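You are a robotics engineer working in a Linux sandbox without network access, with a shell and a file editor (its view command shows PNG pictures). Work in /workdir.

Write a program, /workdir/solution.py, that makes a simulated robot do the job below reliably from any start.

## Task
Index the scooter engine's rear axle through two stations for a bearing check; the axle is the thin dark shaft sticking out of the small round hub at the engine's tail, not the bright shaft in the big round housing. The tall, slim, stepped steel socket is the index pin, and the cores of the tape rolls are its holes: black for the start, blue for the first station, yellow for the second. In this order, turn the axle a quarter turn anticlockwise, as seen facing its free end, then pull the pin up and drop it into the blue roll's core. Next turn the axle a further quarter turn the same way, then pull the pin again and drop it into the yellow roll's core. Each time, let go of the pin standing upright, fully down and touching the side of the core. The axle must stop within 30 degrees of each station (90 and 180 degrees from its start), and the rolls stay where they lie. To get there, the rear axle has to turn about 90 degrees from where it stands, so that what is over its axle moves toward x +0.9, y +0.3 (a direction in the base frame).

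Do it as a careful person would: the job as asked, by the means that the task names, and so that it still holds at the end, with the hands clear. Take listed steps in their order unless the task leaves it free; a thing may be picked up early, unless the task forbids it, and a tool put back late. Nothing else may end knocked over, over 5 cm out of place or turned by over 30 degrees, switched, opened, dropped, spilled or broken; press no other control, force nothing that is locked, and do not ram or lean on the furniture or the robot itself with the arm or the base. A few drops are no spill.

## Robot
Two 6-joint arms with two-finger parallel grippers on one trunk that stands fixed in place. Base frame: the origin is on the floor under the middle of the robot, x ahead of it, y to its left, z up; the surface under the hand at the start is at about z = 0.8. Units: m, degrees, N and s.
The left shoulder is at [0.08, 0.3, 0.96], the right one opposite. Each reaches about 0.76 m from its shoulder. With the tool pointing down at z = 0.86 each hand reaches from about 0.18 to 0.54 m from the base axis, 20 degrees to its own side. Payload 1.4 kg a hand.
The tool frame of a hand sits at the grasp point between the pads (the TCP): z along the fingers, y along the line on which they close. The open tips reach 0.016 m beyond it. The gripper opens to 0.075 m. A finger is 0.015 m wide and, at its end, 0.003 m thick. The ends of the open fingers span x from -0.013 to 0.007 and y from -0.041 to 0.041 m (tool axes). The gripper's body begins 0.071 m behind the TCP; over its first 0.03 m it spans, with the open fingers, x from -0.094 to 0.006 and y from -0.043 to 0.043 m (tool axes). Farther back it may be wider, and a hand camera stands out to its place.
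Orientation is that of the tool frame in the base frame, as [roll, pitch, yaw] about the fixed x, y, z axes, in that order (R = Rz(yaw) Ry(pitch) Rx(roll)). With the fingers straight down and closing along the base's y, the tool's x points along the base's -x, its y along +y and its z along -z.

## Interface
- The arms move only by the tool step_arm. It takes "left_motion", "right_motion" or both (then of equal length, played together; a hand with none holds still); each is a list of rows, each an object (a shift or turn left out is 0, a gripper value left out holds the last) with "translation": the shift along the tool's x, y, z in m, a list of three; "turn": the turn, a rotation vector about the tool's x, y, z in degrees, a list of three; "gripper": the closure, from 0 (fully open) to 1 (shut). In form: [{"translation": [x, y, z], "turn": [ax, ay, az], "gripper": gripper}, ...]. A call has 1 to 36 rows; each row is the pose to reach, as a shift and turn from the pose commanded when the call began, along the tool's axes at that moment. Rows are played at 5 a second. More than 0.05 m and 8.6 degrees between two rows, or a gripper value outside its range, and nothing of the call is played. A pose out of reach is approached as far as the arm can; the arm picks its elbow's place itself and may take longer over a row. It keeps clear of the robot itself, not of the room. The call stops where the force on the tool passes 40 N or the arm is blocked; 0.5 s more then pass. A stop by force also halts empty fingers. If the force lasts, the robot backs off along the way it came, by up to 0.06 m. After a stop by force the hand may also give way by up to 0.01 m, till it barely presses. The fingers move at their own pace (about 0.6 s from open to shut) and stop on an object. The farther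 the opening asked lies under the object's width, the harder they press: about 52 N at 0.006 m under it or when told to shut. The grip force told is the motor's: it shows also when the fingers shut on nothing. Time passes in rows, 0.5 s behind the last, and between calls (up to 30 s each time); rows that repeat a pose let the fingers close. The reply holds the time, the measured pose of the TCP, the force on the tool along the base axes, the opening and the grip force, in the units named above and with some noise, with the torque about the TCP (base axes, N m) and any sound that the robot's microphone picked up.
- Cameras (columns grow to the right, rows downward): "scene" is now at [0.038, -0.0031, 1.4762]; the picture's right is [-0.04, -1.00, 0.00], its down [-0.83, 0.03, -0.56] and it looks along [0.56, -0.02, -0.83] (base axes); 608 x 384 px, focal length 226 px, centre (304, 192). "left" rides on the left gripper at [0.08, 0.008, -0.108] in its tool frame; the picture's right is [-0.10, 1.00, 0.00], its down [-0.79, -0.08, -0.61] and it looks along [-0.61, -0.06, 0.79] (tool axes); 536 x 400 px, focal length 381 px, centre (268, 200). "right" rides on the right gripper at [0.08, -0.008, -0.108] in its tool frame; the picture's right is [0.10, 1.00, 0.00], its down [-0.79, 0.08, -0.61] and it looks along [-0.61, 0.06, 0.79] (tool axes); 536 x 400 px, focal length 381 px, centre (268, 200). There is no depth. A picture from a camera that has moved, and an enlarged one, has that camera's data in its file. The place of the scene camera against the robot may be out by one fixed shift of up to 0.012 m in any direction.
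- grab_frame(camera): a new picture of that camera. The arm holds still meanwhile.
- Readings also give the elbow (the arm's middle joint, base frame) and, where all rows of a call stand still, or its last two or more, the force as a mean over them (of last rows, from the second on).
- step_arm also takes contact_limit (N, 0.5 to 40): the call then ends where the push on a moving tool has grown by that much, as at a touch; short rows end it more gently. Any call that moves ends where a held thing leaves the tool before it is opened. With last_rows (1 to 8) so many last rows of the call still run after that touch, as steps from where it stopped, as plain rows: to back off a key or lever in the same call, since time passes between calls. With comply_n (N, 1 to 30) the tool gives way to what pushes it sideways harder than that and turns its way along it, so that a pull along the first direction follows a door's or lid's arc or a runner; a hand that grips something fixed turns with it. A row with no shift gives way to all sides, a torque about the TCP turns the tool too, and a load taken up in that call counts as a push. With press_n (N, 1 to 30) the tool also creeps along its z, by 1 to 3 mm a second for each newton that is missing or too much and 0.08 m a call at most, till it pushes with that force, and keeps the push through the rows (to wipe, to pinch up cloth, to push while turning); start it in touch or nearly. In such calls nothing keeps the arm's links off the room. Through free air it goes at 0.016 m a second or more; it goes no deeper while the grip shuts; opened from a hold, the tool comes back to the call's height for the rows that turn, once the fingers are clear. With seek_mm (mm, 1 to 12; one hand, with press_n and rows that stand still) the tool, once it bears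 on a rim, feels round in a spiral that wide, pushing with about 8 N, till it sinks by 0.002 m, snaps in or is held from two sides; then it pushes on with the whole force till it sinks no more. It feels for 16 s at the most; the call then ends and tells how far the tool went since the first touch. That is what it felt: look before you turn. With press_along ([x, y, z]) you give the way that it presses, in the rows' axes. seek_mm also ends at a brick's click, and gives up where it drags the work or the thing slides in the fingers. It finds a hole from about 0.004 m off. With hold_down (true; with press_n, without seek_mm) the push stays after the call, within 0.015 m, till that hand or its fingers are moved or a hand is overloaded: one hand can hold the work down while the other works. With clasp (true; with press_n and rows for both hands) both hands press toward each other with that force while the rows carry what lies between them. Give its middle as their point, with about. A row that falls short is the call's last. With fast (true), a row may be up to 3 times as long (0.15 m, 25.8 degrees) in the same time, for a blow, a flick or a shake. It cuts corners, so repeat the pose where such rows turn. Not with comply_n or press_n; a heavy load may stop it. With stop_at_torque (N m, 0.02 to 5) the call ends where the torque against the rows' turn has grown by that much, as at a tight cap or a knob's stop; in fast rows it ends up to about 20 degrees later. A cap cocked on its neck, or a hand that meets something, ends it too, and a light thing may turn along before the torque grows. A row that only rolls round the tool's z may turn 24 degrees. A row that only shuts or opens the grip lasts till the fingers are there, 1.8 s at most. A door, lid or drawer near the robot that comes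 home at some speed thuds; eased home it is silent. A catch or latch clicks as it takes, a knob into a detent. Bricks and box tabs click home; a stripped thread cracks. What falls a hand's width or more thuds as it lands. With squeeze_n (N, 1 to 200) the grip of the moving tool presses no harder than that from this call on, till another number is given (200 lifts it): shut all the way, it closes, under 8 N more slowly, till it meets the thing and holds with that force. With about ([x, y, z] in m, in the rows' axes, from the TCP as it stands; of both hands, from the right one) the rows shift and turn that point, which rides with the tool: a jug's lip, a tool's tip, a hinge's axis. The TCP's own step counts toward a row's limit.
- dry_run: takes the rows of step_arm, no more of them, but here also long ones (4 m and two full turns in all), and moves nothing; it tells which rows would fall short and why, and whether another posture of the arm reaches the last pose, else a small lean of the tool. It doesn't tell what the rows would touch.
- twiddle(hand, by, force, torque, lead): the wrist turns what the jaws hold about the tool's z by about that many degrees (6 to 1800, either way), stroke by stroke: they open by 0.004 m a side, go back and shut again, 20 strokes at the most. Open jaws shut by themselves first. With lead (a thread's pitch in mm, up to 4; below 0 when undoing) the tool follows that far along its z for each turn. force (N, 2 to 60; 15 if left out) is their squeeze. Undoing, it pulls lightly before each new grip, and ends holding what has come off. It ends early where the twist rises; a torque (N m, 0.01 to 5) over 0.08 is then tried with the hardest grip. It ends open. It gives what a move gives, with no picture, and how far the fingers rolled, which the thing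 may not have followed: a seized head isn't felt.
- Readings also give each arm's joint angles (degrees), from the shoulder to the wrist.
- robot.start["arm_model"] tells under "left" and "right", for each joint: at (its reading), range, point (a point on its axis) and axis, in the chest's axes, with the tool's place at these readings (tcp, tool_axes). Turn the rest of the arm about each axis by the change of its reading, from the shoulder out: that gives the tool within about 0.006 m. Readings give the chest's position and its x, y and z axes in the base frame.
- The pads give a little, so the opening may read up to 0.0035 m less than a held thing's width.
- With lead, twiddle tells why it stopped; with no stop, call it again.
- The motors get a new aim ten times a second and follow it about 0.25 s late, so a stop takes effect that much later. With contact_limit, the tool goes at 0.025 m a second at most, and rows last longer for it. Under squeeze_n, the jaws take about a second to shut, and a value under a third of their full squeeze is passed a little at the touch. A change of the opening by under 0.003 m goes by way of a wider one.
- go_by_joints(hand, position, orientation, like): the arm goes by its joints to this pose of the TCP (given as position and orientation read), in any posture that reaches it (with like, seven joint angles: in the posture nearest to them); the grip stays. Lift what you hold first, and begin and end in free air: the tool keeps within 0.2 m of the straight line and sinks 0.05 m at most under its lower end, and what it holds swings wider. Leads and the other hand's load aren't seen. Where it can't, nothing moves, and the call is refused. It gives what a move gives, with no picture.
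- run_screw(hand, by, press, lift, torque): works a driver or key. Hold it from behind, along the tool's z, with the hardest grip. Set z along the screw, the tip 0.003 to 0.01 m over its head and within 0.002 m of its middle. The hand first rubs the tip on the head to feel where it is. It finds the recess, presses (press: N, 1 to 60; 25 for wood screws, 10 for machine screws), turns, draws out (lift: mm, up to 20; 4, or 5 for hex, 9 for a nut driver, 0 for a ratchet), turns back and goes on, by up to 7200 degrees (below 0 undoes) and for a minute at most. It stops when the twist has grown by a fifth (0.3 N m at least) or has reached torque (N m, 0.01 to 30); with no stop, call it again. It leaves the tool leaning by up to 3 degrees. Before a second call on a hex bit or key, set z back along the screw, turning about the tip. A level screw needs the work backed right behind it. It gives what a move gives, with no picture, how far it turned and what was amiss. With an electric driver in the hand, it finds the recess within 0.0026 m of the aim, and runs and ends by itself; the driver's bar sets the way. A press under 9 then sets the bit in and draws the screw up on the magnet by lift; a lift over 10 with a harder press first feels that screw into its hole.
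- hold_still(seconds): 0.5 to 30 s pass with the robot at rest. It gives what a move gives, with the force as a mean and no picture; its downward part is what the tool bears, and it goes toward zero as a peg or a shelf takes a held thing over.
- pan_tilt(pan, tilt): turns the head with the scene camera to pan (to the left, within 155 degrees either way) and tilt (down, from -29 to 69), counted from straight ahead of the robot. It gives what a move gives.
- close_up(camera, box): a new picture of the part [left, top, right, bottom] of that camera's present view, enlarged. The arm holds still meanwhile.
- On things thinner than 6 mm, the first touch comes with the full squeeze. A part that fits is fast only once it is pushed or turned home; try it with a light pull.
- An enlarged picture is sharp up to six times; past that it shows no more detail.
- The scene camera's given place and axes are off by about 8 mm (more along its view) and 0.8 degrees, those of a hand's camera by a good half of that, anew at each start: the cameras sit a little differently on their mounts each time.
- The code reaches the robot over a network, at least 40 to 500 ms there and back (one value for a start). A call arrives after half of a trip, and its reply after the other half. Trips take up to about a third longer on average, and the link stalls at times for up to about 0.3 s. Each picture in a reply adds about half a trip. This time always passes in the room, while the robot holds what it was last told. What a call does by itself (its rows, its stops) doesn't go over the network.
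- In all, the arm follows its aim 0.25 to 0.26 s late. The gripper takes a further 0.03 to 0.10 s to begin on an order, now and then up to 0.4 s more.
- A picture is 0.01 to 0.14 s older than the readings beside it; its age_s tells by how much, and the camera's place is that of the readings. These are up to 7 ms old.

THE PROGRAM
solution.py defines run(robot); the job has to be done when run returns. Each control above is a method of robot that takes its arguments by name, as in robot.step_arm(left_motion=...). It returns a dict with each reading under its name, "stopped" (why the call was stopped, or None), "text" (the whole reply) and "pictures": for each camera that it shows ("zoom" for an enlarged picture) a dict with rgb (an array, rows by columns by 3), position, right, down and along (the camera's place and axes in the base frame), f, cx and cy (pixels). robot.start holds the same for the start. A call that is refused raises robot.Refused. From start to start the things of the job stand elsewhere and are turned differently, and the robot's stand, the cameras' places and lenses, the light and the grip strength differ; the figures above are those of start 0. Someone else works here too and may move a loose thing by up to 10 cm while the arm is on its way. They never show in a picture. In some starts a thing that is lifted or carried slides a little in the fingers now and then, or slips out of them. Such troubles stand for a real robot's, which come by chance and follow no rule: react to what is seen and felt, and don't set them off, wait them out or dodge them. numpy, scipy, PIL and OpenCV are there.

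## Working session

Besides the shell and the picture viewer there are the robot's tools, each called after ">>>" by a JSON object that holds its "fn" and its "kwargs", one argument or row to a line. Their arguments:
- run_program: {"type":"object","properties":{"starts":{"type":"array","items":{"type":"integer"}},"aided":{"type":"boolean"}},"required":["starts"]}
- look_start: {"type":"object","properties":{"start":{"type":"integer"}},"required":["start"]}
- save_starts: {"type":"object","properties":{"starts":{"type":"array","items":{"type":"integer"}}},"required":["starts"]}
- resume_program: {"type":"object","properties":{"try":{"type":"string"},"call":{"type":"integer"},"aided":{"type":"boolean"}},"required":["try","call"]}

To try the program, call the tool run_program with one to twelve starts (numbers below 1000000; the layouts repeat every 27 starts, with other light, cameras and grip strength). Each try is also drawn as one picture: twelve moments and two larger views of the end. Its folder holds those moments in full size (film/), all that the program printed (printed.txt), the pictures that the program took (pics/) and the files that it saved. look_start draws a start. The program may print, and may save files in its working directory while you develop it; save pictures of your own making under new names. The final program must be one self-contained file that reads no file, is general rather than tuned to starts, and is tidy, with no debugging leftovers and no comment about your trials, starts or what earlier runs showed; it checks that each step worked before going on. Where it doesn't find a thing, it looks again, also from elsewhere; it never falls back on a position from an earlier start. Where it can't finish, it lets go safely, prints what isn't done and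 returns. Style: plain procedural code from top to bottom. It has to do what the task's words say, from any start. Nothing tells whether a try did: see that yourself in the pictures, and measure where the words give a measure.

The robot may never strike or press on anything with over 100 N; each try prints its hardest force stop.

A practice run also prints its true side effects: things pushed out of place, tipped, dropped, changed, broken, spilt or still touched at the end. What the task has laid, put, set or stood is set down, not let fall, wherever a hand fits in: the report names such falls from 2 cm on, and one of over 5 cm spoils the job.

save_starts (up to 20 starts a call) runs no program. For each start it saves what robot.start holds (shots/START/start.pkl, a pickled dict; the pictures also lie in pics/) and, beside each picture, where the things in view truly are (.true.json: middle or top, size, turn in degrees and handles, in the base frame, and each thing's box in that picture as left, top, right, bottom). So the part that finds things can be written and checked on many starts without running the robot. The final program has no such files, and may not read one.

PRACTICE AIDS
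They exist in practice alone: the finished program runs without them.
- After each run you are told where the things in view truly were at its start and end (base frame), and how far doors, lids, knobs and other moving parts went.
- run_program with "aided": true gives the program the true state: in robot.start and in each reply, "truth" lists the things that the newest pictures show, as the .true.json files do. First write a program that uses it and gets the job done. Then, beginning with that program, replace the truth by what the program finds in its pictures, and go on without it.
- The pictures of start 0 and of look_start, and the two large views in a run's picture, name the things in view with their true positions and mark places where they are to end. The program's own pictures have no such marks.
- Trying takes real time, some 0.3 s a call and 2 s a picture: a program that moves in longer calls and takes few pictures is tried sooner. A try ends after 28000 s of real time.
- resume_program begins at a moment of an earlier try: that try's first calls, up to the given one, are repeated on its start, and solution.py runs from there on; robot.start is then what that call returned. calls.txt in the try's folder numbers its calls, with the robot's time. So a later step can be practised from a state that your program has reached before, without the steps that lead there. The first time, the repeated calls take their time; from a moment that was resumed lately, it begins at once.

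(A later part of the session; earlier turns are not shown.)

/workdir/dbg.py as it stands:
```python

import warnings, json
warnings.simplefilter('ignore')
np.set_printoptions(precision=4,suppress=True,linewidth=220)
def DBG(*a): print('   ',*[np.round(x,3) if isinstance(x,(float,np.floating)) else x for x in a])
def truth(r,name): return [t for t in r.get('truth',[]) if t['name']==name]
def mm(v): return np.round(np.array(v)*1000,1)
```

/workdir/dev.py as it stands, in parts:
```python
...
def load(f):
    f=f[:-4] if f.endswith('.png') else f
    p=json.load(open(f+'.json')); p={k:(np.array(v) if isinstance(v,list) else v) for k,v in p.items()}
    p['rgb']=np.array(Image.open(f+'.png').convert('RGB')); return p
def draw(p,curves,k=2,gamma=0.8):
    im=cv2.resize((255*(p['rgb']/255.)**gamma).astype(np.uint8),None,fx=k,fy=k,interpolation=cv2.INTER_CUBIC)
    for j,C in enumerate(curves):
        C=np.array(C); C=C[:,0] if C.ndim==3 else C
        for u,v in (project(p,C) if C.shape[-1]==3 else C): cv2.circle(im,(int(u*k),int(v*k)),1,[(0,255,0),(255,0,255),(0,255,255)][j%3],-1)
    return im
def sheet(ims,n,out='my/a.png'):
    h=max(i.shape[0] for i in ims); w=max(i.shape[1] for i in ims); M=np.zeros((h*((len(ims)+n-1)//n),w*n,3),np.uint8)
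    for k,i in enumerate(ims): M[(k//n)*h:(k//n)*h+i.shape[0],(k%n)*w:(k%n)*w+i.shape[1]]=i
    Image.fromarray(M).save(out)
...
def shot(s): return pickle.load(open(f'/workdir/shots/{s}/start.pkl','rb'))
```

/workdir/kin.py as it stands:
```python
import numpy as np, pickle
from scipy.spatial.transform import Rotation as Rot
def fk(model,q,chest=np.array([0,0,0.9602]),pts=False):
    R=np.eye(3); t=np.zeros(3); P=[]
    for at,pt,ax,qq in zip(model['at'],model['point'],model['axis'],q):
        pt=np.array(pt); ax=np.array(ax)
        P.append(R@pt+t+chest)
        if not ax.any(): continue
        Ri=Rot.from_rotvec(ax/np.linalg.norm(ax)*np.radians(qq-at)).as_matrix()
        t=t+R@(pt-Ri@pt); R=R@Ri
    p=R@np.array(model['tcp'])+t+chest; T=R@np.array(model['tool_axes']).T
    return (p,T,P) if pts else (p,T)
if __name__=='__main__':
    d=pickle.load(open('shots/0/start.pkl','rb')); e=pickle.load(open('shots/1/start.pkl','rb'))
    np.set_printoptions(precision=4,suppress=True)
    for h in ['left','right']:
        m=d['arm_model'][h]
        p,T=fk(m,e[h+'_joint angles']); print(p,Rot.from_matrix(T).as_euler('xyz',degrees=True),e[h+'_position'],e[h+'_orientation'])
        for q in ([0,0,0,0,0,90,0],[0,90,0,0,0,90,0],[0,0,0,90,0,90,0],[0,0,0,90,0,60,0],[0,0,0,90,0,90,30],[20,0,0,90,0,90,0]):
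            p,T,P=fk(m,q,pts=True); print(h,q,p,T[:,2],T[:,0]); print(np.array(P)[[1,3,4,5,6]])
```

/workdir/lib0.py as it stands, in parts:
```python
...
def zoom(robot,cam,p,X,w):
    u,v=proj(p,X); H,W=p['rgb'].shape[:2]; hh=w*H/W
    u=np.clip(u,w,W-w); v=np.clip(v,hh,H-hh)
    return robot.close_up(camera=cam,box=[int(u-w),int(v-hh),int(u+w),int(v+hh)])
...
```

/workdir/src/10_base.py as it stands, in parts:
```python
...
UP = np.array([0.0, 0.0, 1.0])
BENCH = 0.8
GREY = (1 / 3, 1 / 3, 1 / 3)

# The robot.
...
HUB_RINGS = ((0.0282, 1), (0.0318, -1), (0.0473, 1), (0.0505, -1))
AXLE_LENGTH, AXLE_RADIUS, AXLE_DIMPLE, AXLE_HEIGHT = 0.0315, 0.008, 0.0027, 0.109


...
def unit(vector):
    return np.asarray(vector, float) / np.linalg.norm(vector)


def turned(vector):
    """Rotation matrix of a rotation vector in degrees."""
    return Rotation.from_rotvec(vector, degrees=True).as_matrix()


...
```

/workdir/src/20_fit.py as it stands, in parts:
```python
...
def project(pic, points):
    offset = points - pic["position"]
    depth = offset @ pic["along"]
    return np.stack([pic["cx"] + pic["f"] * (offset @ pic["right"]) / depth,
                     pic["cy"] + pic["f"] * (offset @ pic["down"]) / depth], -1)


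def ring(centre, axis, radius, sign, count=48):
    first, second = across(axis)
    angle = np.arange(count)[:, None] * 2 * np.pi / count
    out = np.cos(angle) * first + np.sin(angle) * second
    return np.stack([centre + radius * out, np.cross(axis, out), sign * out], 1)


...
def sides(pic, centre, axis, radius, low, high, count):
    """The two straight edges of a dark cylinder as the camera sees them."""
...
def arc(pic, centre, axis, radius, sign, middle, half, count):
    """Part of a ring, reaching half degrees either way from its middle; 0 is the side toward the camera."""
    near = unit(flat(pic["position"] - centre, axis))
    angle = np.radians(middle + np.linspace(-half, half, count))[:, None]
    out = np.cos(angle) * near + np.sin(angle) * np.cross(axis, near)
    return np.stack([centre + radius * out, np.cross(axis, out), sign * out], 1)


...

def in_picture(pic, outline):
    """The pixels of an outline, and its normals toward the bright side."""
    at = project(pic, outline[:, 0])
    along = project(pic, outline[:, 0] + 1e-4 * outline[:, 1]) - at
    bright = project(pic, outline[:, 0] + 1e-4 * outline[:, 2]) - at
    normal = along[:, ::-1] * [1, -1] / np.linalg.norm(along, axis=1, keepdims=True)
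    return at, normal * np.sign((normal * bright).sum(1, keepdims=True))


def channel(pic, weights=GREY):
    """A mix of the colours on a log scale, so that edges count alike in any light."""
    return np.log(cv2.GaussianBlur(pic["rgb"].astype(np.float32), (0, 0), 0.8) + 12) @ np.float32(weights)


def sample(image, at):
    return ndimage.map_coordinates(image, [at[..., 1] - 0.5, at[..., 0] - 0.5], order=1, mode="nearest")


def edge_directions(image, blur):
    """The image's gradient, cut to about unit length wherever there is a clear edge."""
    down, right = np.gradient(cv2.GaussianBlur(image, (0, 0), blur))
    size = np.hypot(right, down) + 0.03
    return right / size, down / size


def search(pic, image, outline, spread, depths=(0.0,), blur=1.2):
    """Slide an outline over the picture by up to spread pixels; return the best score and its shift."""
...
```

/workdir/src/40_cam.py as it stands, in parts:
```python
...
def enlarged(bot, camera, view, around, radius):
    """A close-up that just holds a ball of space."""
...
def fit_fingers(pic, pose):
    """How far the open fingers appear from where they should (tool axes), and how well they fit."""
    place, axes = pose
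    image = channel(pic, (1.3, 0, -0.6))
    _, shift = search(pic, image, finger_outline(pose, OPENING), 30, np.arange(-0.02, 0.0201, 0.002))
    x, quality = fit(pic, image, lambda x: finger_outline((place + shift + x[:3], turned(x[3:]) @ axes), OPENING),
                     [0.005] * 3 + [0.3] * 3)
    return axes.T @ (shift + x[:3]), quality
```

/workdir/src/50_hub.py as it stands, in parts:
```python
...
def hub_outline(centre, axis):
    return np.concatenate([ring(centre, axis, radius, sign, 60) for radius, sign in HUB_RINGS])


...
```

View /workdir/my/a.png

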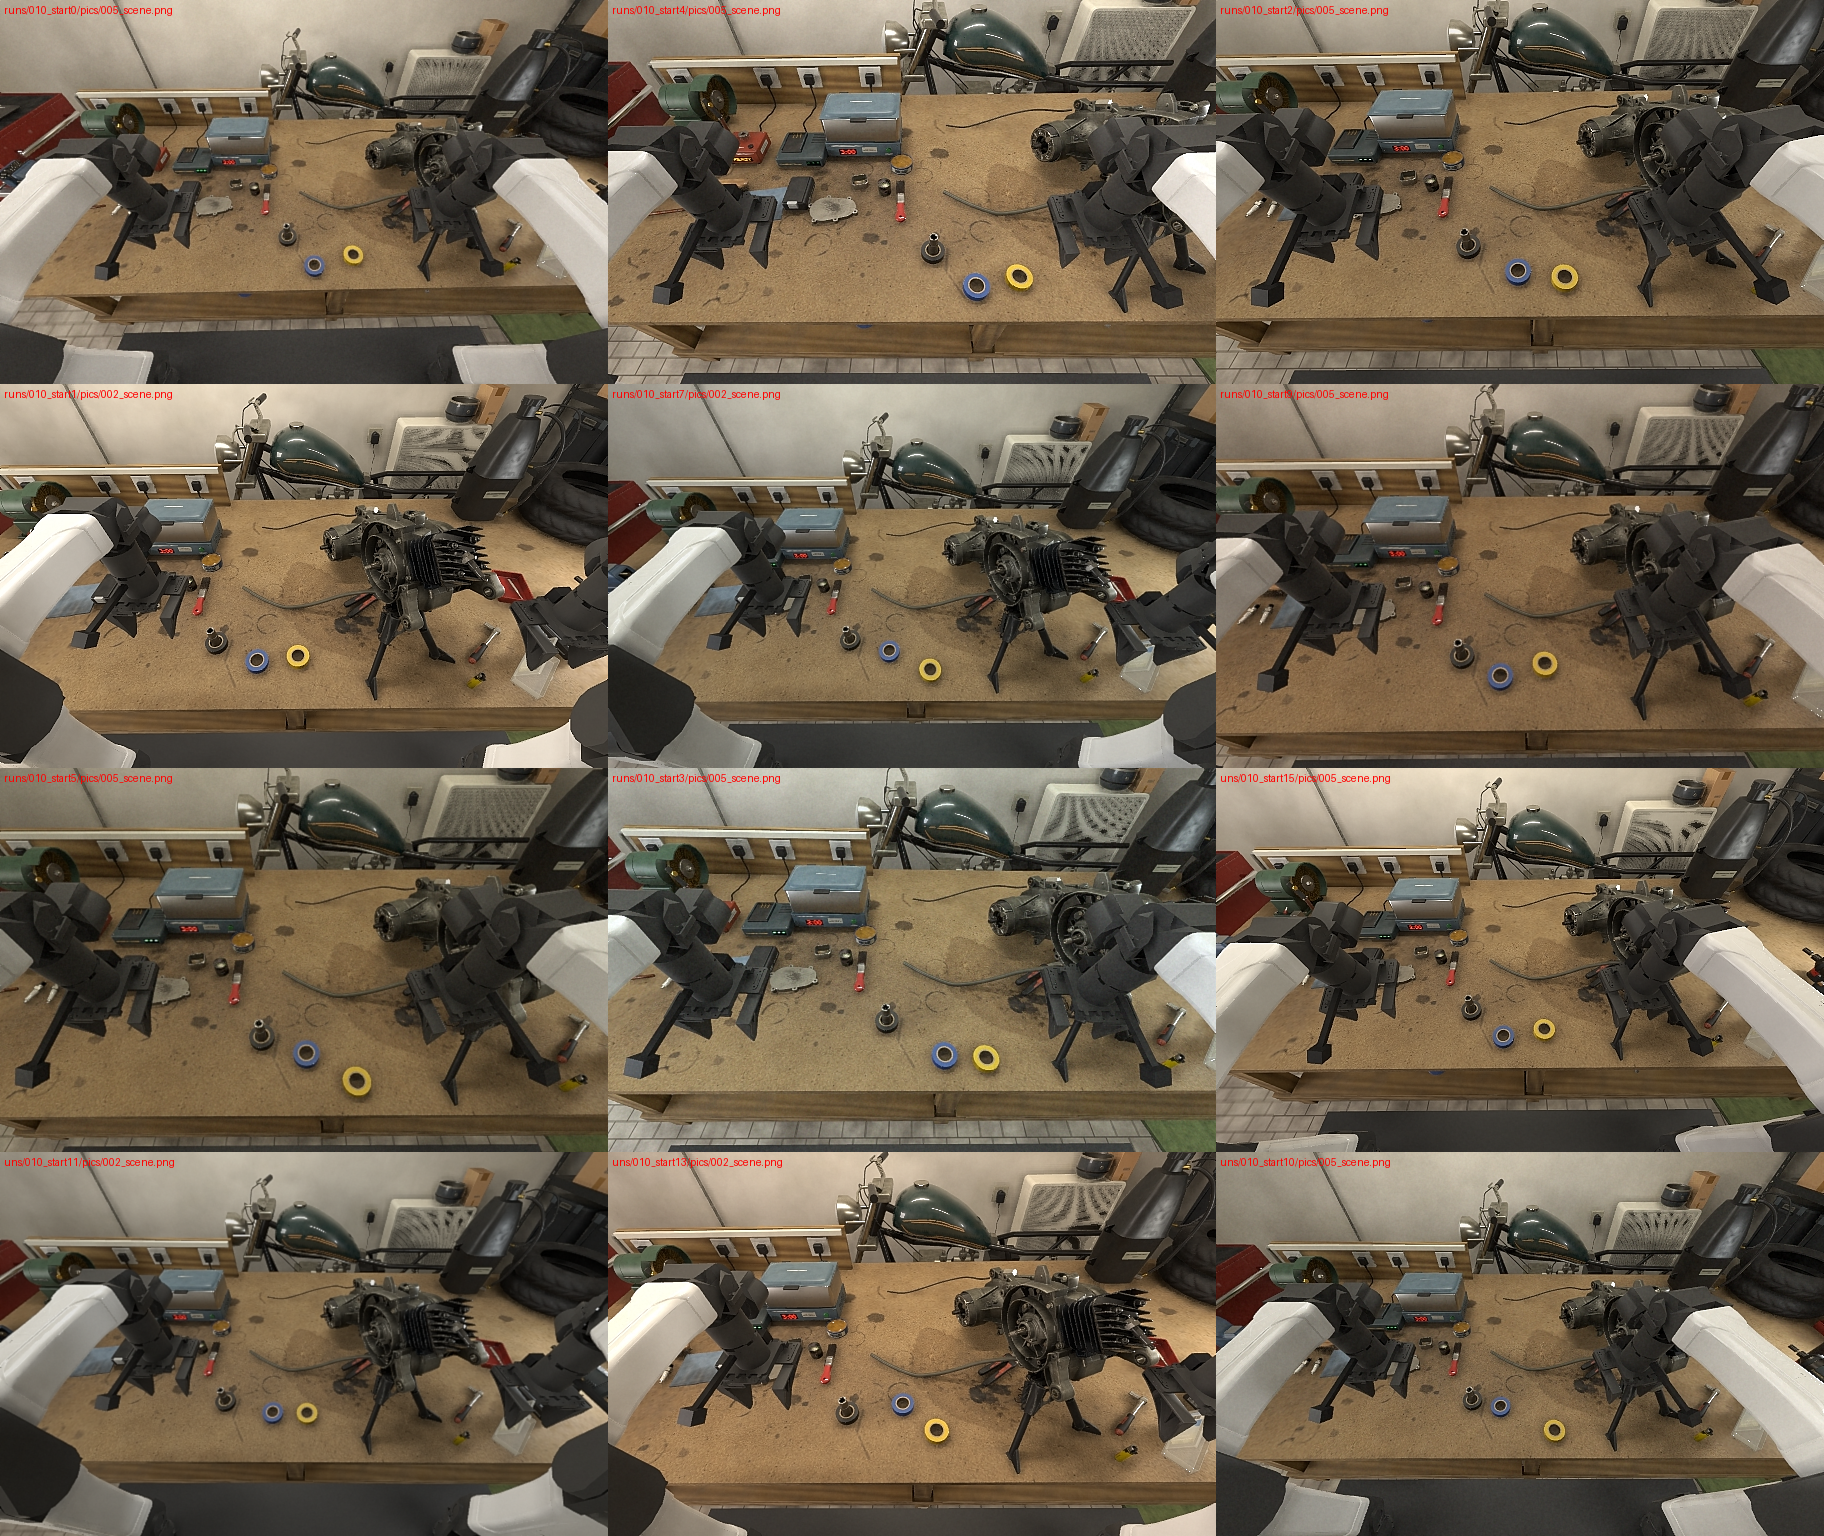

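```bash
cd /workdir && cat > t6.py <<'E'
from dev import *
ims=[]
for s in [0,4,2,1,7,9,5,3,15,11,13,10]:
    Z=sorted(glob.glob(f'runs/010_start{s}/pics/*zoom.png'))
    ims.append(draw(load(Z[0]),[],1)[40:344,130:480])
for s in [0,9,11,13]:
    for z in sorted(glob.glob(f'runs/010_start{s}/pics/*zoom.png'))[1:][(s%2)::2][:2]: ims.append(draw(load(z),[],1)[40:344,130:480])
sheet(ims,5)
E
python t6.py
```

```text
(no output)
```

View /workdir/my/a.png

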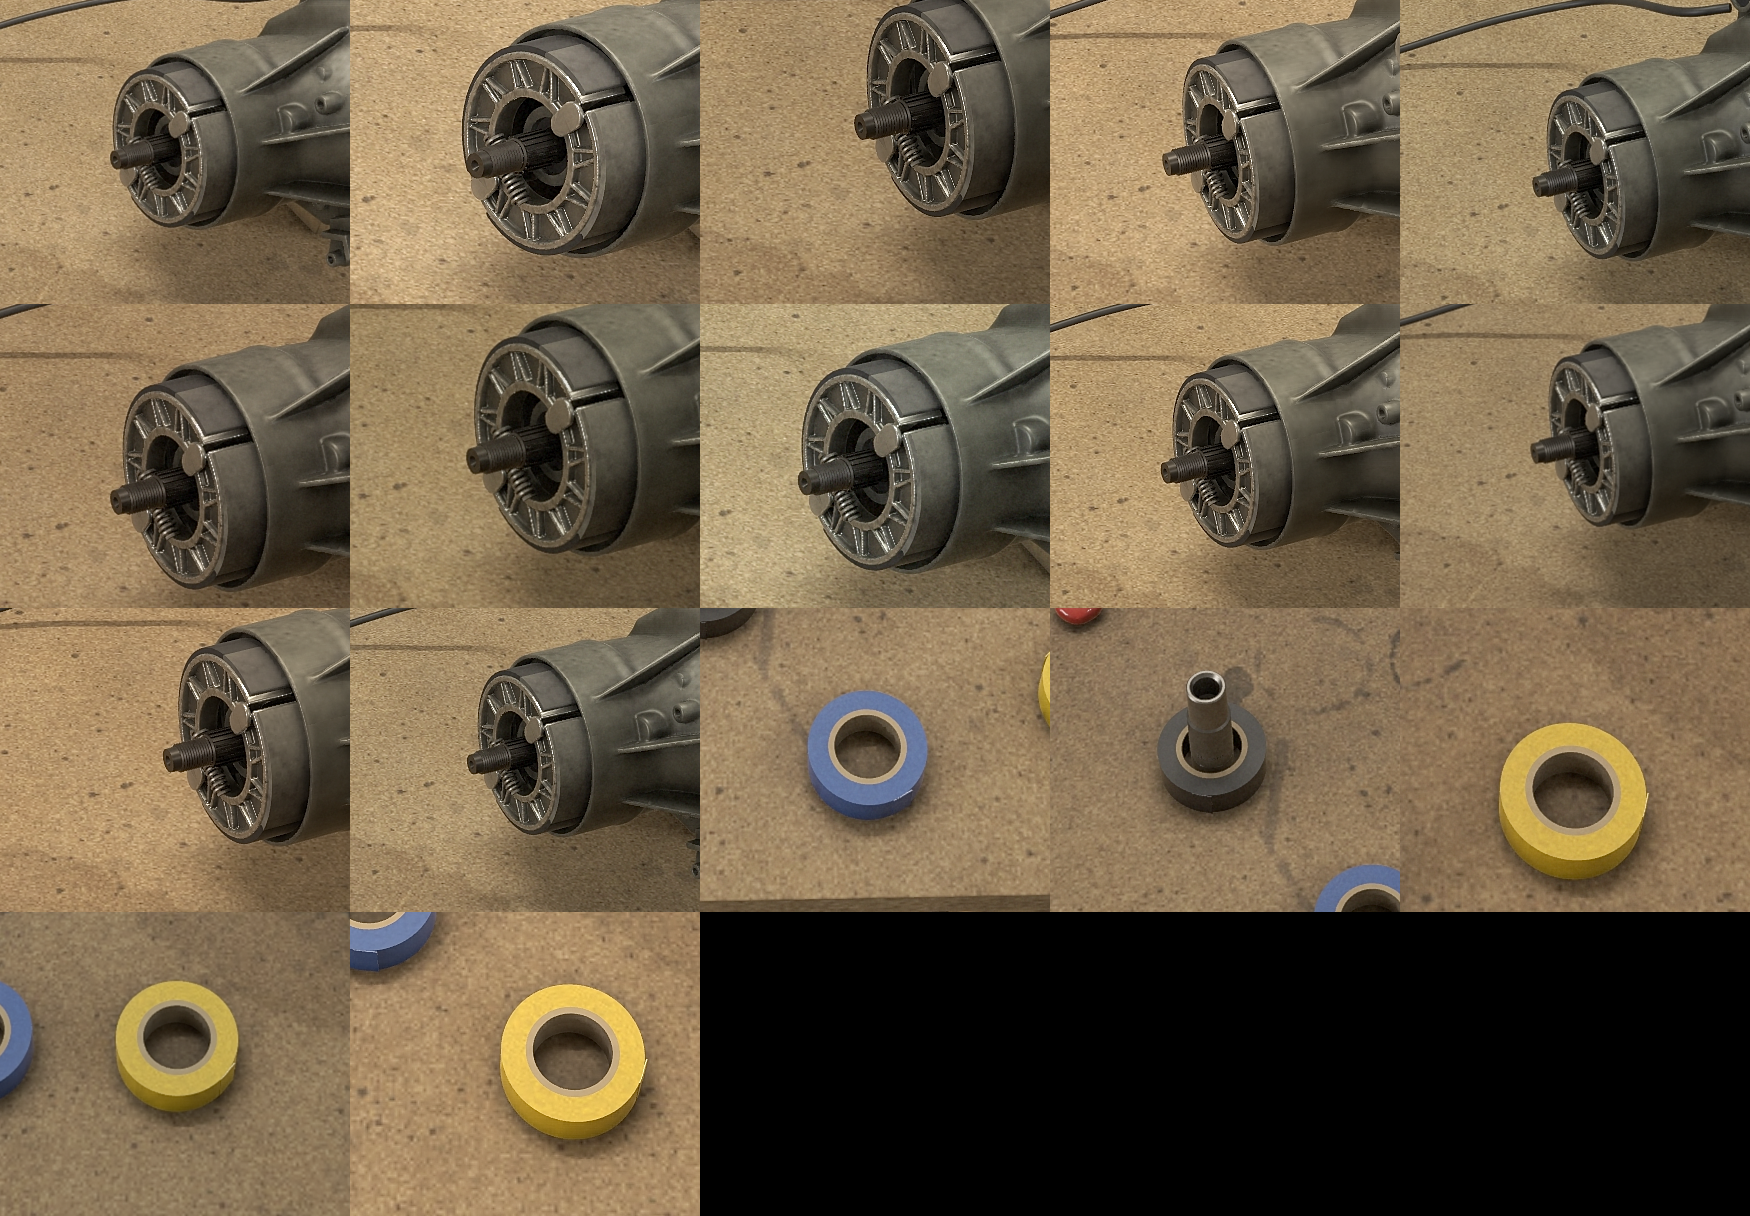

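```bash
cd /workdir && python - <<'E'
s=open('src/20_fit.py').read()
old=s[s.index('def in_picture'):s.index('def channel')]
new='''def in_picture(pic, outline):
    """The pixels of an outline, and its normals toward the bright side."""
    points, direction, bright = np.moveaxis(outline, -2, 0)
    at = project(pic, points)
    along = project(pic, points + 1e-4 * direction) - at
    normal = along[..., ::-1] * [1, -1] / np.linalg.norm(along, axis=-1, keepdims=True)
    return at, normal * np.sign((normal * (project(pic, points + 1e-4 * bright) - at)).sum(-1, keepdims=True))


'''
s=s.replace(old,new); open('src/20_fit.py','w').write(s)
E
cat > t7.py <<'E'
from dev import *
cases=[]
for s in [0,4,2,1,7,9,5,3,15,11,13,10]:
    d=f'runs/010_start{s}/'
    cases.append((s,load(glob.glob(d+'pics/00[1-9]_scene.png')[0]),json.load(open(d+'truth.json')),[load(z) for z in sorted(glob.glob(d+'pics/*zoom.png'))]))
def logc(pic): return np.log(cv2.GaussianBlur(pic["rgb"].astype(np.float32), (0, 0), 0.8) + 12)
def cols(pic,L,P):
    at=project(pic,P); return np.stack([sample(L[...,k],at) for k in range(3)],-1)
if __name__=='__main__':
  for s,pic,T,Z in cases:
    rolls=[np.array(t['centre']) for t in T if t['name']=='insulating tape']; row={}
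    for z,c in zip(Z[1:],rolls):
        c=c*[1,1,0]+[0,0,0.8]; best=None
        for w in [(1.2,0,-0.4),(0,-0.5,1.2)]:
            top=c+0.019*UP
            o=np.concatenate([arc(z,top,UP,.031,1,180,95,40),ring(top,UP,.0204,-1),ring(top,UP,.0172,1),arc(z,c,UP,.031,1,0,70,30)])
            r=search(z,channel(z,w),o,60)
            if best is None or r[0]>best[0]: best=r
        top=top+best[1]; L=logc(z)
        t=np.median(cols(z,L,ring(top,UP,0.026,1)[:,0]),0)-np.median(cols(z,L,ring(top,UP,0.05,1)[:,0]),0)
        L=logc(pic); g=np.stack(np.meshgrid(np.arange(.25,.6,.01),np.arange(-.3,.3,.01),[0.8]),-1).reshape(-1,3)
        t2=np.median(cols(pic,L,ring(top,UP,0.026,1)[:,0]),0)-np.median(cols(pic,L,g),0)
        row[round(c[1],3)]=f'{best[0]:.2f} {t.round(2)} {t2.round(2)}'
    print(f'{s:2d}',' | '.join(row[k] for k in sorted(row)))
E
python t7.py
```

```text
 0 0.75 [ 0.43  0.45 -0.16] [0.41 0.45 0.02] | 0.82 [-0.46 -0.1   0.53] [-0.34 -0.08  0.46] | 0.67 [-0.45 -0.32 -0.08] [-0.5  -0.39 -0.22]
 4 0.78 [ 0.41  0.45 -0.21] [ 0.43  0.46 -0.08] | 0.79 [-0.49 -0.1   0.54] [-0.43 -0.09  0.52] | 0.61 [-0.48 -0.32 -0.09] [-0.54 -0.41 -0.22]
 2 0.73 [ 0.41  0.43 -0.15] [ 0.43  0.47 -0.04] | 0.76 [-0.42 -0.05  0.59] [-0.38 -0.05  0.52] | 0.63 [-0.43 -0.28 -0.07] [-0.53 -0.4  -0.22]
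 1 0.69 [ 0.41  0.43 -0.08] [0.5  0.55 0.15] | 0.83 [-0.43 -0.06  0.57] [-0.31  0.01  0.58] | 0.69 [-0.53 -0.39 -0.15] [-0.53 -0.41 -0.24]
 7 0.67 [ 0.38  0.4  -0.14] [0.45 0.48 0.07] | 0.84 [-0.41 -0.04  0.58] [-0.28  0.    0.53] | 0.67 [-0.5  -0.36 -0.14] [-0.5  -0.38 -0.21]
 9 0.69 [ 0.45  0.48 -0.06] [0.5  0.53 0.07] | 0.82 [-0.39 -0.02  0.6 ] [-0.33 -0.01  0.57] | 0.66 [-0.49 -0.33 -0.1 ] [-0.47 -0.34 -0.16]
 5 0.68 [ 0.41  0.43 -0.14] [ 0.42  0.45 -0.06] | 0.70 [-0.4  -0.03  0.58] [-0.35 -0.03  0.54] | 0.55 [-0.4  -0.25 -0.04] [-0.47 -0.34 -0.16]
 3 0.72 [ 0.41  0.43 -0.21] [ 0.42  0.44 -0.11] | 0.75 [-0.46 -0.08  0.54] [-0.42 -0.08  0.5 ] | 0.57 [-0.44 -0.29 -0.08] [-0.51 -0.39 -0.2 ]
15 0.71 [ 0.43  0.46 -0.1 ] [0.44 0.48 0.06] | 0.74 [-0.43 -0.07  0.56] [-0.34 -0.05  0.47] | 0.60 [-0.45 -0.3  -0.08] [-0.51 -0.39 -0.24]
11 0.67 [ 0.47  0.5  -0.03] [0.49 0.52 0.16] | 0.83 [-0.42 -0.05  0.57] [-0.25  0.02  0.55] | 0.68 [-0.54 -0.37 -0.15] [-0.45 -0.35 -0.2 ]
13 0.68 [ 0.42  0.45 -0.1 ] [0.45 0.49 0.06] | 0.84 [-0.39 -0.01  0.62] [-0.33 -0.02  0.54] | 0.67 [-0.49 -0.33 -0.13] [-0.52 -0.4  -0.22]
10 0.75 [ 0.39  0.41 -0.17] [0.44 0.47 0.04] | 0.82 [-0.37  0.    0.63] [-0.31 -0.02  0.5 ] | 0.65 [-0.46 -0.31 -0.08] [-0.47 -0.35 -0.19]
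```

```bash
cd /workdir && python - <<'E'
s=open('src/10_base.py').read()
s=s.replace('''AXLE_LENGTH, AXLE_RADIUS, AXLE_DIMPLE, AXLE_HEIGHT = 0.0315, 0.008, 0.0027, 0.109
''','''HUB_RADIUS, HUB_DEPTH = 0.054, 0.025
AXLE_LENGTH, AXLE_RADIUS, AXLE_DIMPLE, AXLE_HEIGHT = 0.0315, 0.008, 0.0027, 0.109
AXLE_TOP_MOVES = np.array([0.9, 0.3, 0.0])

# The tape rolls. For each: its log colour against the bench, and a mix of colours in which it is dark.
ROLL_RADIUS, ROLL_HEIGHT, CORE_OUTSIDE, CORE_INSIDE = 0.031, 0.019, 0.0204, 0.0172
TAPE_COLOUR = {"black": (-0.49, -0.35, -0.15), "blue": (-0.38, -0.05, 0.55), "yellow": (0.43, 0.46, -0.07)}
TAPE_MIX = {"black": (1.2, 0, -0.4), "blue": (1.2, 0, -0.4), "yellow": (0, -0.5, 1.2)}

# The pin.
PIN_LENGTH, PIN_RADIUS, PIN_STEP, PIN_NECK = 0.08, 0.012, 0.052, 0.0108
''').replace("GREY = (1 / 3, 1 / 3, 1 / 3)\n","GREY, WARM = (1 / 3, 1 / 3, 1 / 3), (1.3, 0, -0.6)\n")
open('src/10_base.py','w').write(s)
s=open('src/40_cam.py').read()
s=s.replace("channel(pic, (1.3, 0, -0.6))","channel(pic, WARM)")
open('src/40_cam.py','w').write(s)
E
cat > src/45_head.py <<'E'
# ---------------------------------------------------------------------------------- the head camera

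def bench_places(height, step=0.005):
    """A grid over the part of the bench that the arms can reach."""
    return np.stack(np.meshgrid(np.arange(0.2, 0.9, step), np.arange(-0.55, 0.55, step), BENCH + height), -1).reshape(-1, 3)


def best_places(places, scores, count):
    """The places with the highest scores, no two of them close together."""
    chosen = []
    for _ in range(count):
        chosen.append(places[scores.argmax()])
        scores = np.where(np.linalg.norm(places - chosen[-1], axis=1) < 0.05, -np.inf, scores)
    return chosen


def at_height(pic, point, height):
    """Where the line of sight through a point passes that height over the bench."""
    sight = point - pic["position"]
    return pic["position"] + sight * (BENCH + height - pic["position"][2]) / sight[2]


def colours(pic, points):
    at = project(pic, points)
    return np.stack([sample(channel(pic, weights), at) for weights in np.eye(3)], -1)


def colour_misfit(pic, tops, colour):
    """How much rolls with their tops at these places would differ from tape of that colour on bare bench."""
    tape, around = (colours(pic, tops[:, None] + ring(np.zeros(3), UP, radius, 1, 12)[:, 0]) for radius in (0.026, 0.05))
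    bench = np.median(around, axis=(0, 1))
    return (np.percentile(np.linalg.norm(tape - bench - TAPE_COLOUR[colour], axis=-1), 65, axis=1)
            + 0.5 * np.median(np.linalg.norm(around - bench, axis=-1), axis=1))


def roll_outline(pic, foot, normal):
    top = foot + ROLL_HEIGHT * normal
    return np.concatenate([arc(pic, top, normal, ROLL_RADIUS, 1, 180, 90, 36), arc(pic, foot, normal, ROLL_RADIUS, 1, 0, 70, 20),
                           ring(top, normal, CORE_OUTSIDE, -1), ring(top, normal, CORE_INSIDE, 1)])


def spot_roll(bot, view, colour):
    """The place of a roll on the bench as the head camera sees it, or None."""
    tops = bench_places(ROLL_HEIGHT)
    for top in best_places(tops, -colour_misfit(view, tops, colour), 3):
        pic = enlarged(bot, "scene", view, top, 0.06)
        foot = top - ROLL_HEIGHT * UP
        score, shift = search(pic, channel(pic, TAPE_MIX[colour]), roll_outline(pic, foot, UP), 50, (-0.02, 0.0, 0.02))
        misfit = colour_misfit(pic, (top + shift)[None], colour)[0]
        DBG('spot', colour, top, score, misfit)
        if score > 0.35 and misfit < 0.35:
            return at_height(pic, foot + shift, 0.0)
    return None


def tail_outline(pic, centre, axis):
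    """The edges of the hub and the axle against the bench, seen from aslant."""
    return np.concatenate([arc(pic, centre, axis, HUB_RADIUS, 1, 180, 90, 24),
                           sides(pic, centre, axis, HUB_RADIUS, -HUB_DEPTH, 0.0, 4),
                           sides(pic, centre, axis, AXLE_RADIUS, 0.01, AXLE_LENGTH, 5)])


def spot_hub(bot, view):
    """The middle of the hub's face and the axle's direction as the head camera sees them, or None."""
    axis = unit(np.cross(UP, AXLE_TOP_MOVES))
    places = bench_places(AXLE_HEIGHT)
    middle = places.mean(0)
    at, normal = in_picture(view, tail_outline(view, middle, axis) + (places - middle)[:, None, None] * [[1], [0], [0]])
    right, down = edge_directions(channel(view, WARM), 0.6)
    scores = (sample(right, at) * normal[..., 0] + sample(down, at) * normal[..., 1]).mean(1)
    for centre in best_places(places, scores, 8):
        pic = enlarged(bot, "scene", view, centre, 0.08)
        image = channel(pic)
        axes = [turned(yaw * UP) @ axis for yaw in range(-20, 21, 5)]
        found = [search(pic, image, np.concatenate([hub_outline(centre, each), tail_outline(pic, centre, each)]), 50)
                 for each in axes]
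        best = int(np.argmax([score for score, _ in found]))
        DBG('spot hub', centre, scores[np.linalg.norm(places-centre,axis=1).argmin()], found[best][0], best)
        if found[best][0] > 0.25:
            return at_height(pic, centre + found[best][1], AXLE_HEIGHT), axes[best]
    return None


E
cat > t8.py <<'E'
from t7 import *
import dev
class FakeRobot:
    def __init__(s,pic,Z): s.pic=pic; s.Z=Z
    def close_up(s,camera,box):
        l,t,r,b=box; p=s.pic; k=608/(r-l)
        z=dict(p,f=p['f']*k,cx=(p['cx']-l)*k,cy=(p['cy']-t)*k,rgb=cv2.resize(p['rgb'][t:b,l:r],(608,384),interpolation=cv2.INTER_CUBIC))
        for y in s.Z:
            if abs(y['cx']/y['f']-z['cx']/z['f'])<0.04 and abs(y['cy']/y['f']-z['cy']/z['f'])<0.04: z=y
        return {'pictures':{'zoom':z}}
for s,pic,T,Z in cases:
    bot=SimpleNamespace(robot=FakeRobot(pic,Z)); t0=time.process_time()
    h=spot_hub(bot,pic); c=[t['centre'] for t in T if t['name']=='rear axle'][0]
    print(s,'hub',None if h is None else (mm(h[0]-c),h[1]),time.process_time()-t0)
    rolls=np.array([t['centre'] for t in T if t['name']=='insulating tape'])
    for col in TAPE_COLOUR:
        r=spot_roll(bot,pic,col); print('      ',col,None if r is None else mm((r-rolls)[np.linalg.norm(r-rolls,axis=1).argmin()]))
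E
python t8.py 2>&1 | head -120
```

```text
    spot hub [ 0.76  -0.275  0.909] 0.712 0.41 4
0 hub (array([ 5.2, 10.7,  0. ]), array([-0.3162,  0.9487,  0.    ])) 1.02470249
    spot black [0.68  0.46  0.819] 0.133 0.359
    spot black [0.895 0.34  0.819] 0.127 0.784
    spot black [0.895 0.45  0.819] 0.161 0.788
       black None
    spot blue [ 0.35  -0.03   0.819] 0.834 0.176
       blue [ 4.5  4.4 -9. ]
    spot yellow [ 0.39  -0.155  0.819] 0.756 0.123
       yellow [ 6.5  6.5 -9. ]
    spot hub [ 0.76  -0.39   0.909] 0.625 0.519 4
4 hub (array([ 0.4, -2.5,  0. ]), array([-0.3162,  0.9487,  0.    ])) 0.8346578339999997
    spot black [ 0.45  -0.055  0.819] 0.653 0.222
       black [ 1.7 -3.4 -9. ]
    spot blue [ 0.355 -0.15   0.819] 0.845 0.182
       blue [ 3.9 -1.1 -9. ]
    spot yellow [ 0.38  -0.255  0.819] 0.785 0.188
       yellow [ 4.   0.4 -9. ]
    spot hub [ 0.79  -0.215  0.909] 0.636 0.261 5
2 hub (array([ 38.1, -30. ,   0. ]), array([-0.3977,  0.9175,  0.    ])) 0.4898594109999994
    spot black [ 0.45  -0.365  0.819] 0.141 0.41
    spot black [0.7   0.355 0.819] 0.254 1.036
    spot black [0.455 0.14  0.819] 0.68 0.236
       black [  8.3 -11.   -9. ]
    spot blue [0.385 0.005 0.819] 0.835 0.109
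       blue [  6.7 -15.   -9. ]
    spot yellow [ 0.37  -0.115  0.819] 0.706 0.151
       yellow [  6.6 -18.9  -9. ]
    spot hub [ 0.71  -0.085  0.909] 0.744 0.402 4
1 hub (array([0.3, 2.7, 0. ]), array([-0.3162,  0.9487,  0.    ])) 0.7104408949999996
    spot black [0.4   0.25  0.819] 0.68 0.207
       black [ 0.5  1.1 -9. ]
    spot blue [0.345 0.125 0.819] 0.836 0.095
       blue [ 2.4  2.4 -9. ]
    spot yellow [0.765 0.27  0.819] 0.11 0.727
    spot yellow [0.365 0.015 0.819] 0.723 0.081
       yellow [ 3.4  3.2 -9. ]
    spot hub [ 0.69  -0.14   0.909] 0.725 0.422 4
7 hub (array([-18.9,  -2.9,   0. ]), array([-0.3162,  0.9487,  0.    ])) 0.6160276319999998
    spot black [ 0.85  -0.26   0.819] 0.234 0.632
    spot black [ 0.425 -0.18   0.819] 0.146 0.666
    spot black [0.385 0.195 0.819] 0.655 0.268
       black [-13.6  -6.2  -9. ]
    spot blue [0.35  0.07  0.819] 0.836 0.079
       blue [-12.3  -4.   -9. ]
    spot yellow [ 0.3   -0.055  0.819] 0.724 0.141
       yellow [-10.8  -2.7  -9. ]
    spot hub [ 0.68  -0.18   0.909] 0.699 0.445 4
9 hub (array([-25.8,   4.1,   0. ]), array([-0.3162,  0.9487,  0.    ])) 0.902968693
    spot black [0.605 0.355 0.819] 0.179 0.866
    spot black [0.825 0.465 0.819] 0.141 0.606
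    spot black [ 0.82  -0.315  0.819] 0.193 0.87
       black None
    spot blue [0.325 0.05  0.819] 0.817 0.099
       blue [-18.8  -0.   -9. ]
    spot yellow [ 0.365 -0.065  0.819] 0.73 0.084
       yellow [-18.6   2.   -9. ]
    spot hub [ 0.715 -0.24   0.909] 0.635 0.283 4
5 hub (array([ 7.8, -6.2,  0. ]), array([-0.3162,  0.9487,  0.    ])) 0.7029681080000003
    spot black [0.39  0.105 0.819] 0.625 0.209
       black [-8.   7.2 -9. ]
    spot blue [ 0.345 -0.005  0.819] 0.823 0.101
       blue [-8.3  5.  -9. ]
    spot yellow [ 0.28  -0.12   0.819] 0.725 0.23
       yellow [-9.1  2.5 -9. ]
    spot hub [ 0.745 -0.275  0.909] 0.699 0.291 5
3 hub (array([-11.3,  10.6,   0. ]), array([-0.3977,  0.9175,  0.    ])) 0.7595964130000006
    spot black [0.435 0.07  0.819] 0.631 0.3
       black [-14.8  18.2  -9. ]
    spot blue [ 0.34  -0.08   0.819] 0.835 0.121
       blue [-16.3  16.3  -9. ]
    spot yellow [ 0.33  -0.18   0.819] 0.758 0.197
       yellow [-16.4  15.9  -9. ]
    spot hub [ 0.75  -0.18   0.909] 0.734 0.36 4
15 hub (array([-5.2,  7.2,  0. ]), array([-0.3162,  0.9487,  0.    ])) 0.7649503280000012
    spot black [ 0.895 -0.315  0.819] 0.215 0.923
    spot black [ 0.895 -0.52   0.819] 0.092 0.739
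    spot black [ 0.43  -0.3    0.819] 0.133 0.538
       black None
    spot blue [0.365 0.045 0.819] 0.842 0.084
       blue [ 5.2  1.  -9. ]
    spot yellow [0.63  0.025 0.819] 0.151 0.658
    spot yellow [ 0.395 -0.065  0.819] 0.729 0.096
       yellow [ 5.7  4.7 -9. ]
    spot hub [ 0.72  -0.095  0.909] 0.716 0.338 4
11 hub (array([12. , -6.7,  0. ]), array([-0.3162,  0.9487,  0.    ])) 0.8190630680000002
    spot black [ 0.865 -0.195  0.819] 0.168 1.091
    spot black [0.88  0.53  0.819] 0.115 0.646
    spot black [ 0.45  -0.13   0.819] 0.118 0.484
       black None
    spot blue [0.37  0.095 0.819] 0.838 0.082
       blue [10.2 -0.8 -9. ]
    spot yellow [ 0.375 -0.005  0.819] 0.715 0.114
       yellow [ 9.8 -1.1 -9. ]
    spot hub [ 0.72  -0.165  0.909] 0.692 0.375 4
13 hub (array([ 10.3, -27.2,   0. ]), array([-0.3162,  0.9487,  0.    ])) 0.7687622370000007
    spot black [0.4   0.18  0.819] 0.645 0.247
       black [  0. -20.  -9.]
    spot blue [0.425 0.025 0.819] 0.839 0.142
       blue [  1.6 -20.5  -9. ]
    spot yellow [ 0.355 -0.065  0.819] 0.72 0.101
       yellow [  1.2 -21.5  -9. ]
    spot hub [ 0.715 -0.185  0.909] 0.713 0.451 4
10 hub (array([8. , 3.2, 0. ]), array([-0.3162,  0.9487,  0.    ])) 1.0094584819999994
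    spot black [ 0.86  -0.315  0.819] 0.205 0.809
    spot black [0.645 0.365 0.819] 0.191 0.668
    spot black [0.875 0.43  0.819] 0.149 0.664
       black None
    spot blue [0.385 0.06  0.819] 0.839 0.153
       blue [ 8.6  5.6 -9. ]
    spot yellow [ 0.315 -0.1    0.819] 0.756 0.143
       yellow [ 8.8  7.3 -9. ]
```

```bash
cd /workdir && python - <<'E'
s=open('src/45_head.py').read()
s=s.replace('''def best_places(''','''def sweep(pic, image, outline, shifts):
    """How well an outline lies on the picture's edges at each of many shifts."""
    at, normal = in_picture(pic, outline + shifts[:, None, None] * [[1], [0], [0]])
    right, down = edge_directions(image, 0.6)
    return (sample(right, at) * normal[..., 0] + sample(down, at) * normal[..., 1]).mean(1)


def best_places(''')
old=s[s.index('def roll_outline'):s.index('def tail_outline')]
new='''def roll_silhouette(pic, top, normal):
    return np.concatenate([arc(pic, top, normal, ROLL_RADIUS, 1, 180, 90, 24),
                           arc(pic, top - ROLL_HEIGHT * normal, normal, ROLL_RADIUS, 1, 0, 70, 16)])


def roll_outline(pic, top, normal):
    return np.concatenate([roll_silhouette(pic, top, normal), ring(top, normal, CORE_OUTSIDE, -1), ring(top, normal, CORE_INSIDE, 1)])


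def spot_roll(bot, view, colour):
    """The middle of a roll's top as the head camera sees it, or None."""
    tops = bench_places(ROLL_HEIGHT)
    middle = tops.mean(0)
    scores = sweep(view, channel(view, TAPE_MIX[colour]), roll_silhouette(view, middle, UP), tops - middle)
    for top in best_places(tops, scores - colour_misfit(view, tops, colour), 4):
        pic = enlarged(bot, "scene", view, top, 0.06)
        score, shift = search(pic, channel(pic, TAPE_MIX[colour]), roll_outline(pic, top, UP), 50, (-0.02, 0.0, 0.02))
        misfit = colour_misfit(pic, (top + shift)[None], colour)[0]
        DBG('spot', colour, top, score, misfit)
        if score > 0.35 and misfit < 0.45:
            return at_height(pic, top + shift, ROLL_HEIGHT)
    return None


'''
s=s.replace(old,new)
old=s[s.index('    at, normal = in_picture(view, tail'):s.index('    for centre in best_places')]
s=s.replace(old,'''    scores = sweep(view, channel(view, WARM), tail_outline(view, middle, axis), places - middle)
''')
open('src/45_head.py','w').write(s)
E
cat > t9.py <<'E'
from t7 import *
C=[(s,p,T) for s,p,T,Z in cases]+[(s,shot(s)['pictures']['scene'],json.load(open(f'shots/{s}/pics/000_scene.true.json'))['things']) for s in Ss]
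for s,view,T in C:
    rolls=np.array([t['centre'] for t in T if t['name']=='insulating tape']); row=[]
    for colour in TAPE_COLOUR:
        tops = bench_places(ROLL_HEIGHT); middle = tops.mean(0)
        sc = sweep(view, channel(view, TAPE_MIX[colour]), roll_silhouette(view, middle, UP), tops - middle)- colour_misfit(view, tops, colour)
        B=best_places(tops,sc,2); v=[sc[np.linalg.norm(tops-b,axis=1).argmin()] for b in B]
        d=np.linalg.norm((rolls-B[0])[:,:2],axis=1); row.append(f'{colour} rank{np.argsort(np.argsort(-rolls[:,1]))[d.argmin()]} {d.min()*1000:3.0f} {v[0]:.2f} {v[1]:.2f}')
    print(f'{s:2d}',' | '.join(row))
E
python t9.py
```

```text
 0 black rank0   5 0.34 0.23 | blue rank1   9 0.42 -0.07 | yellow rank2  15 -0.06 -0.28
 4 black rank0   5 0.48 0.15 | blue rank1   2 0.63 -0.18 | yellow rank2   5 0.30 -0.31
 2 black rank0  14 0.39 0.28 | blue rank1  17 0.47 -0.05 | yellow rank2  18 -0.11 -0.29
 1 black rank0   0 0.47 0.12 | blue rank1   4 0.39 -0.10 | yellow rank1 122 -0.27 -0.28
 7 black rank0  18 0.32 0.06 | blue rank1  12 0.40 -0.15 | yellow rank2  11 -0.17 -0.28
 9 black rank0 304 0.25 0.24 | blue rank1  19 0.42 -0.12 | yellow rank2  16 -0.15 -0.32
 5 black rank0  11 0.34 0.24 | blue rank1   8 0.43 -0.18 | yellow rank2  11 0.08 -0.32
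 3 black rank0  25 0.43 0.18 | blue rank1  23 0.56 -0.07 | yellow rank2  21 0.19 -0.33
15 black rank0   5 0.28 0.19 | blue rank1   4 0.38 -0.08 | yellow rank2  10 -0.14 -0.22
11 black rank0  10 0.37 0.10 | blue rank1   8 0.32 -0.11 | yellow rank2  16 -0.26 -0.31
13 black rank0  20 0.40 0.07 | blue rank1  22 0.42 -0.14 | yellow rank2  27 -0.22 -0.32
10 black rank0   7 0.34 0.33 | blue rank1   9 0.37 -0.11 | yellow rank2  11 -0.19 -0.31
 0 black rank0   5 0.36 0.24 | blue rank1   9 0.41 -0.03 | yellow rank2   8 -0.09 -0.29
 1 black rank0   0 0.43 0.15 | blue rank1   4 0.40 -0.14 | yellow rank2   7 -0.18 -0.29
 2 black rank0  11 0.48 0.30 | blue rank1  15 0.44 -0.08 | yellow rank2  23 0.03 -0.34
 3 black rank0  22 0.51 0.22 | blue rank1  20 0.50 -0.03 | yellow rank2  18 0.14 -0.32
 4 black rank0   7 0.44 0.18 | blue rank1   3 0.60 -0.14 | yellow rank2   3 0.31 -0.35
 5 black rank0  14 0.34 0.18 | blue rank1  12 0.49 -0.11 | yellow rank2  11 0.07 -0.37
 6 black rank0  18 0.41 0.25 | blue rank1  24 0.49 -0.14 | yellow rank2  25 0.02 -0.32
 7 black rank0  16 0.39 0.15 | blue rank1  17 0.45 -0.12 | yellow rank2  15 -0.13 -0.29
 8 black rank0   0 0.38 0.13 | blue rank1   3 0.61 -0.10 | yellow rank2   3 0.04 -0.34
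 9 black rank0  20 0.34 0.17 | blue rank1  19 0.51 -0.18 | yellow rank2  20 -0.02 -0.31
10 black rank0  11 0.43 0.14 | blue rank1   9 0.55 -0.11 | yellow rank2  11 -0.15 -0.36
11 black rank0  10 0.30 0.07 | blue rank1  13 0.31 -0.12 | yellow rank2  13 -0.24 -0.28
13 black rank0  20 0.41 0.07 | blue rank1  22 0.39 -0.08 | yellow rank2  27 -0.16 -0.32
14 black rank0  10 0.38 0.05 | blue rank1   8 0.41 -0.13 | yellow rank2  19 -0.22 -0.32
15 black rank0   5 0.34 0.22 | blue rank1   4 0.49 -0.16 | yellow rank2   4 -0.09 -0.25
16 black rank0  21 0.51 0.02 | blue rank1  22 0.47 -0.04 | yellow rank2  22 0.08 -0.24
17 black rank0  18 0.40 0.29 | blue rank1  14 0.45 -0.02 | yellow rank2  18 -0.15 -0.31
18 black rank0  18 0.37 0.20 | blue rank1  15 0.38 -0.07 | yellow rank2  15 -0.21 -0.25
20 black rank0  10 0.41 0.09 | blue rank1   8 0.36 -0.08 | yellow rank2  23 -0.26 -0.31
21 black rank0  10 0.37 0.09 | blue rank1   8 0.42 -0.09 | yellow rank2  13 -0.21 -0.27
22 black rank0  11 0.35 0.24 | blue rank1   7 0.64 -0.18 | yellow rank2   4 -0.19 -0.34
23 black rank0   5 0.47 0.19 | blue rank1   7 0.56 -0.16 | yellow rank2   5 0.14 -0.32
24 black rank0   5 0.44 0.04 | blue rank1   3 0.38 -0.03 | yellow rank2   3 -0.04 -0.36
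25 black rank0  16 0.37 0.26 | blue rank1  15 0.50 -0.13 | yellow rank2   5 0.03 -0.32
27 black rank0  11 0.50 0.26 | blue rank1   9 0.50 -0.05 | yellow rank2  17 -0.03 -0.30
28 black rank0   5 0.34 0.05 | blue rank1   1 0.40 -0.17 | yellow rank2   4 -0.12 -0.28
29 black rank0  10 0.40 0.28 | blue rank1  10 0.44 -0.07 | yellow rank2  18 -0.15 -0.33
39 black rank0  16 0.20 0.14 | blue rank1  13 0.40 -0.16 | yellow rank0 342 -0.23 -0.29
46 black rank0  10 0.45 -0.00 | blue rank1  10 0.47 -0.06 | yellow rank2   9 -0.01 -0.29
```

```bash
cd /workdir && python - <<'E'
s=open('src/45_head.py').read()
s=s.replace("sweep(view, channel(view, TAPE_MIX[colour]), roll_silhouette","sweep(view, -channel(view, TAPE_COLOUR[colour]), roll_silhouette").replace("colour_misfit(view, tops, colour), 4)","colour_misfit(view, tops, colour), 8)")
open('src/45_head.py','w').write(s)
E
sed -i 's/channel(view, TAPE_MIX\[colour\])/-channel(view, TAPE_COLOUR[colour])/' t9.py; python t9.py | awk '{print $3,$5-$6,$9,$11-$12,$15,$17-$18,$4,$10,$16}' | sort -k2 -n | head -12
```

```text
rank0 0 rank1 0.68 rank2 0.48 7 9 12
rank0 0.03 rank1 0.66 rank2 0.45 15 13 13
rank0 0.04 rank1 0.68 rank2 0.44 304 19 15
rank0 0.07 rank1 0.66 rank2 0.25 5 4 10
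rank0 0.08 rank1 0.73 rank2 0.43 14 17 20
rank0 0.1 rank1 0.74 rank2 0.7 11 8 6
rank0 0.1 rank1 0.85 rank2 0.44 16 15 10
rank0 0.1 rank1 0.96 rank2 0.66 11 7 7
rank0 0.12 rank1 0.72 rank2 0.45 18 14 17
rank0 0.12 rank1 0.82 rank2 0.3 5 4 10
rank0 0.13 rank1 0.7 rank2 0.34 10 10 9
rank0 0.13 rank1 0.7 rank2 0.79 14 12 9
```

```bash
cd /workdir && python plan.py | sed -n 3,60p
```

```text
(0.708, -0.087) left
     up                far               down              near
 -60|                                                .tt########rrr.         |
 -50|                                               .tt##########rrr.        |
 -40|                                               .t###########rrrr.       |
 -30|                                               ..###########rrr..       |
   0|        ...rrrr#############....                                        |
  10|         .rrrr################..                                        |
  20|          .rrrt##############.                                          |
  30|           .rrt#############.                                           |
  40|             rt###########.                                             |
  50|              .t########.                                               |
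(0.708, -0.087) right
     up                far               down              near
 -60|                                                  .#########.           |
  30|               ########.                                                |
  40|             tt##########.                                              |
  50|            tttt###########                                             |
(0.708, -0.137) left
     up                far               down              near
 -60|                                                   ..#####..            |
 -50|                                                   .#######..           |
 -40|                                                   ...####...           |
  10|              ....####....                                              |
  20|              ..########..                                              |
  30|               ..######..                                               |
(0.708, -0.137) right
     up                far               down              near
 -60|                                                ttt###########.         |
 -50|                                                  ##########.           |
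  20|               .######r                                                 |
  30|            .tt###########                                              |
  40|           .ppt############.                                            |
  50|          .ppptt############                                            |
(0.708, -0.187) right
     up                far               down              near
 -60|                                              .pptt#############.       |
 -50|                                               .tt#############         |
 -40|                                                  ##########.           |
  20|            .tt###########                                              |
  30|           pppt#############                                            |
  40|          ppppt##############                                           |
  50|         .pppppt#############.                                          |
(0.708, -0.237) right
     up                far               down              near
 -60|                                             .ppppt##############.      |
 -50|                                              pptt##############.       |
 -40|                                               .t##############.        |
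 -30|                                                  .#########.           |
  10|            .yyyyyyyyyyyy#.                                             |
  20|          .pptt#############.                                           |
  30|         .ppppt##############.                                          |
  40|         pppppp###############                                          |
  50|         ppppppt##############                                          |
(0.758, -0.187) right
     up                far               down              near
 -60|                                                  t#########.           |
 -50|                                                    ..###..             |
```

```bash
cd /workdir && ls runs/008_start0/pics/*zoom.png && cat > t10.py <<'E'
from dev import *
Z=sorted(glob.glob('runs/008_start0/pics/*zoom.png'))
ims=[draw(load(z),[],1,0.6)[:400,68:468] for z in Z[:1]+Z[2:]]
sheet(ims,4)
E
python t10.py
```

```text
runs/008_start0/pics/015_zoom.png
runs/008_start0/pics/021_zoom.png
runs/008_start0/pics/030_zoom.png
runs/008_start0/pics/048_zoom.png
runs/008_start0/pics/062_zoom.png
runs/008_start0/pics/068_zoom.png
runs/008_start0/pics/082_zoom.png
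runs/008_start0/pics/089_zoom.png
runs/008_start0/pics/103_zoom.png
```

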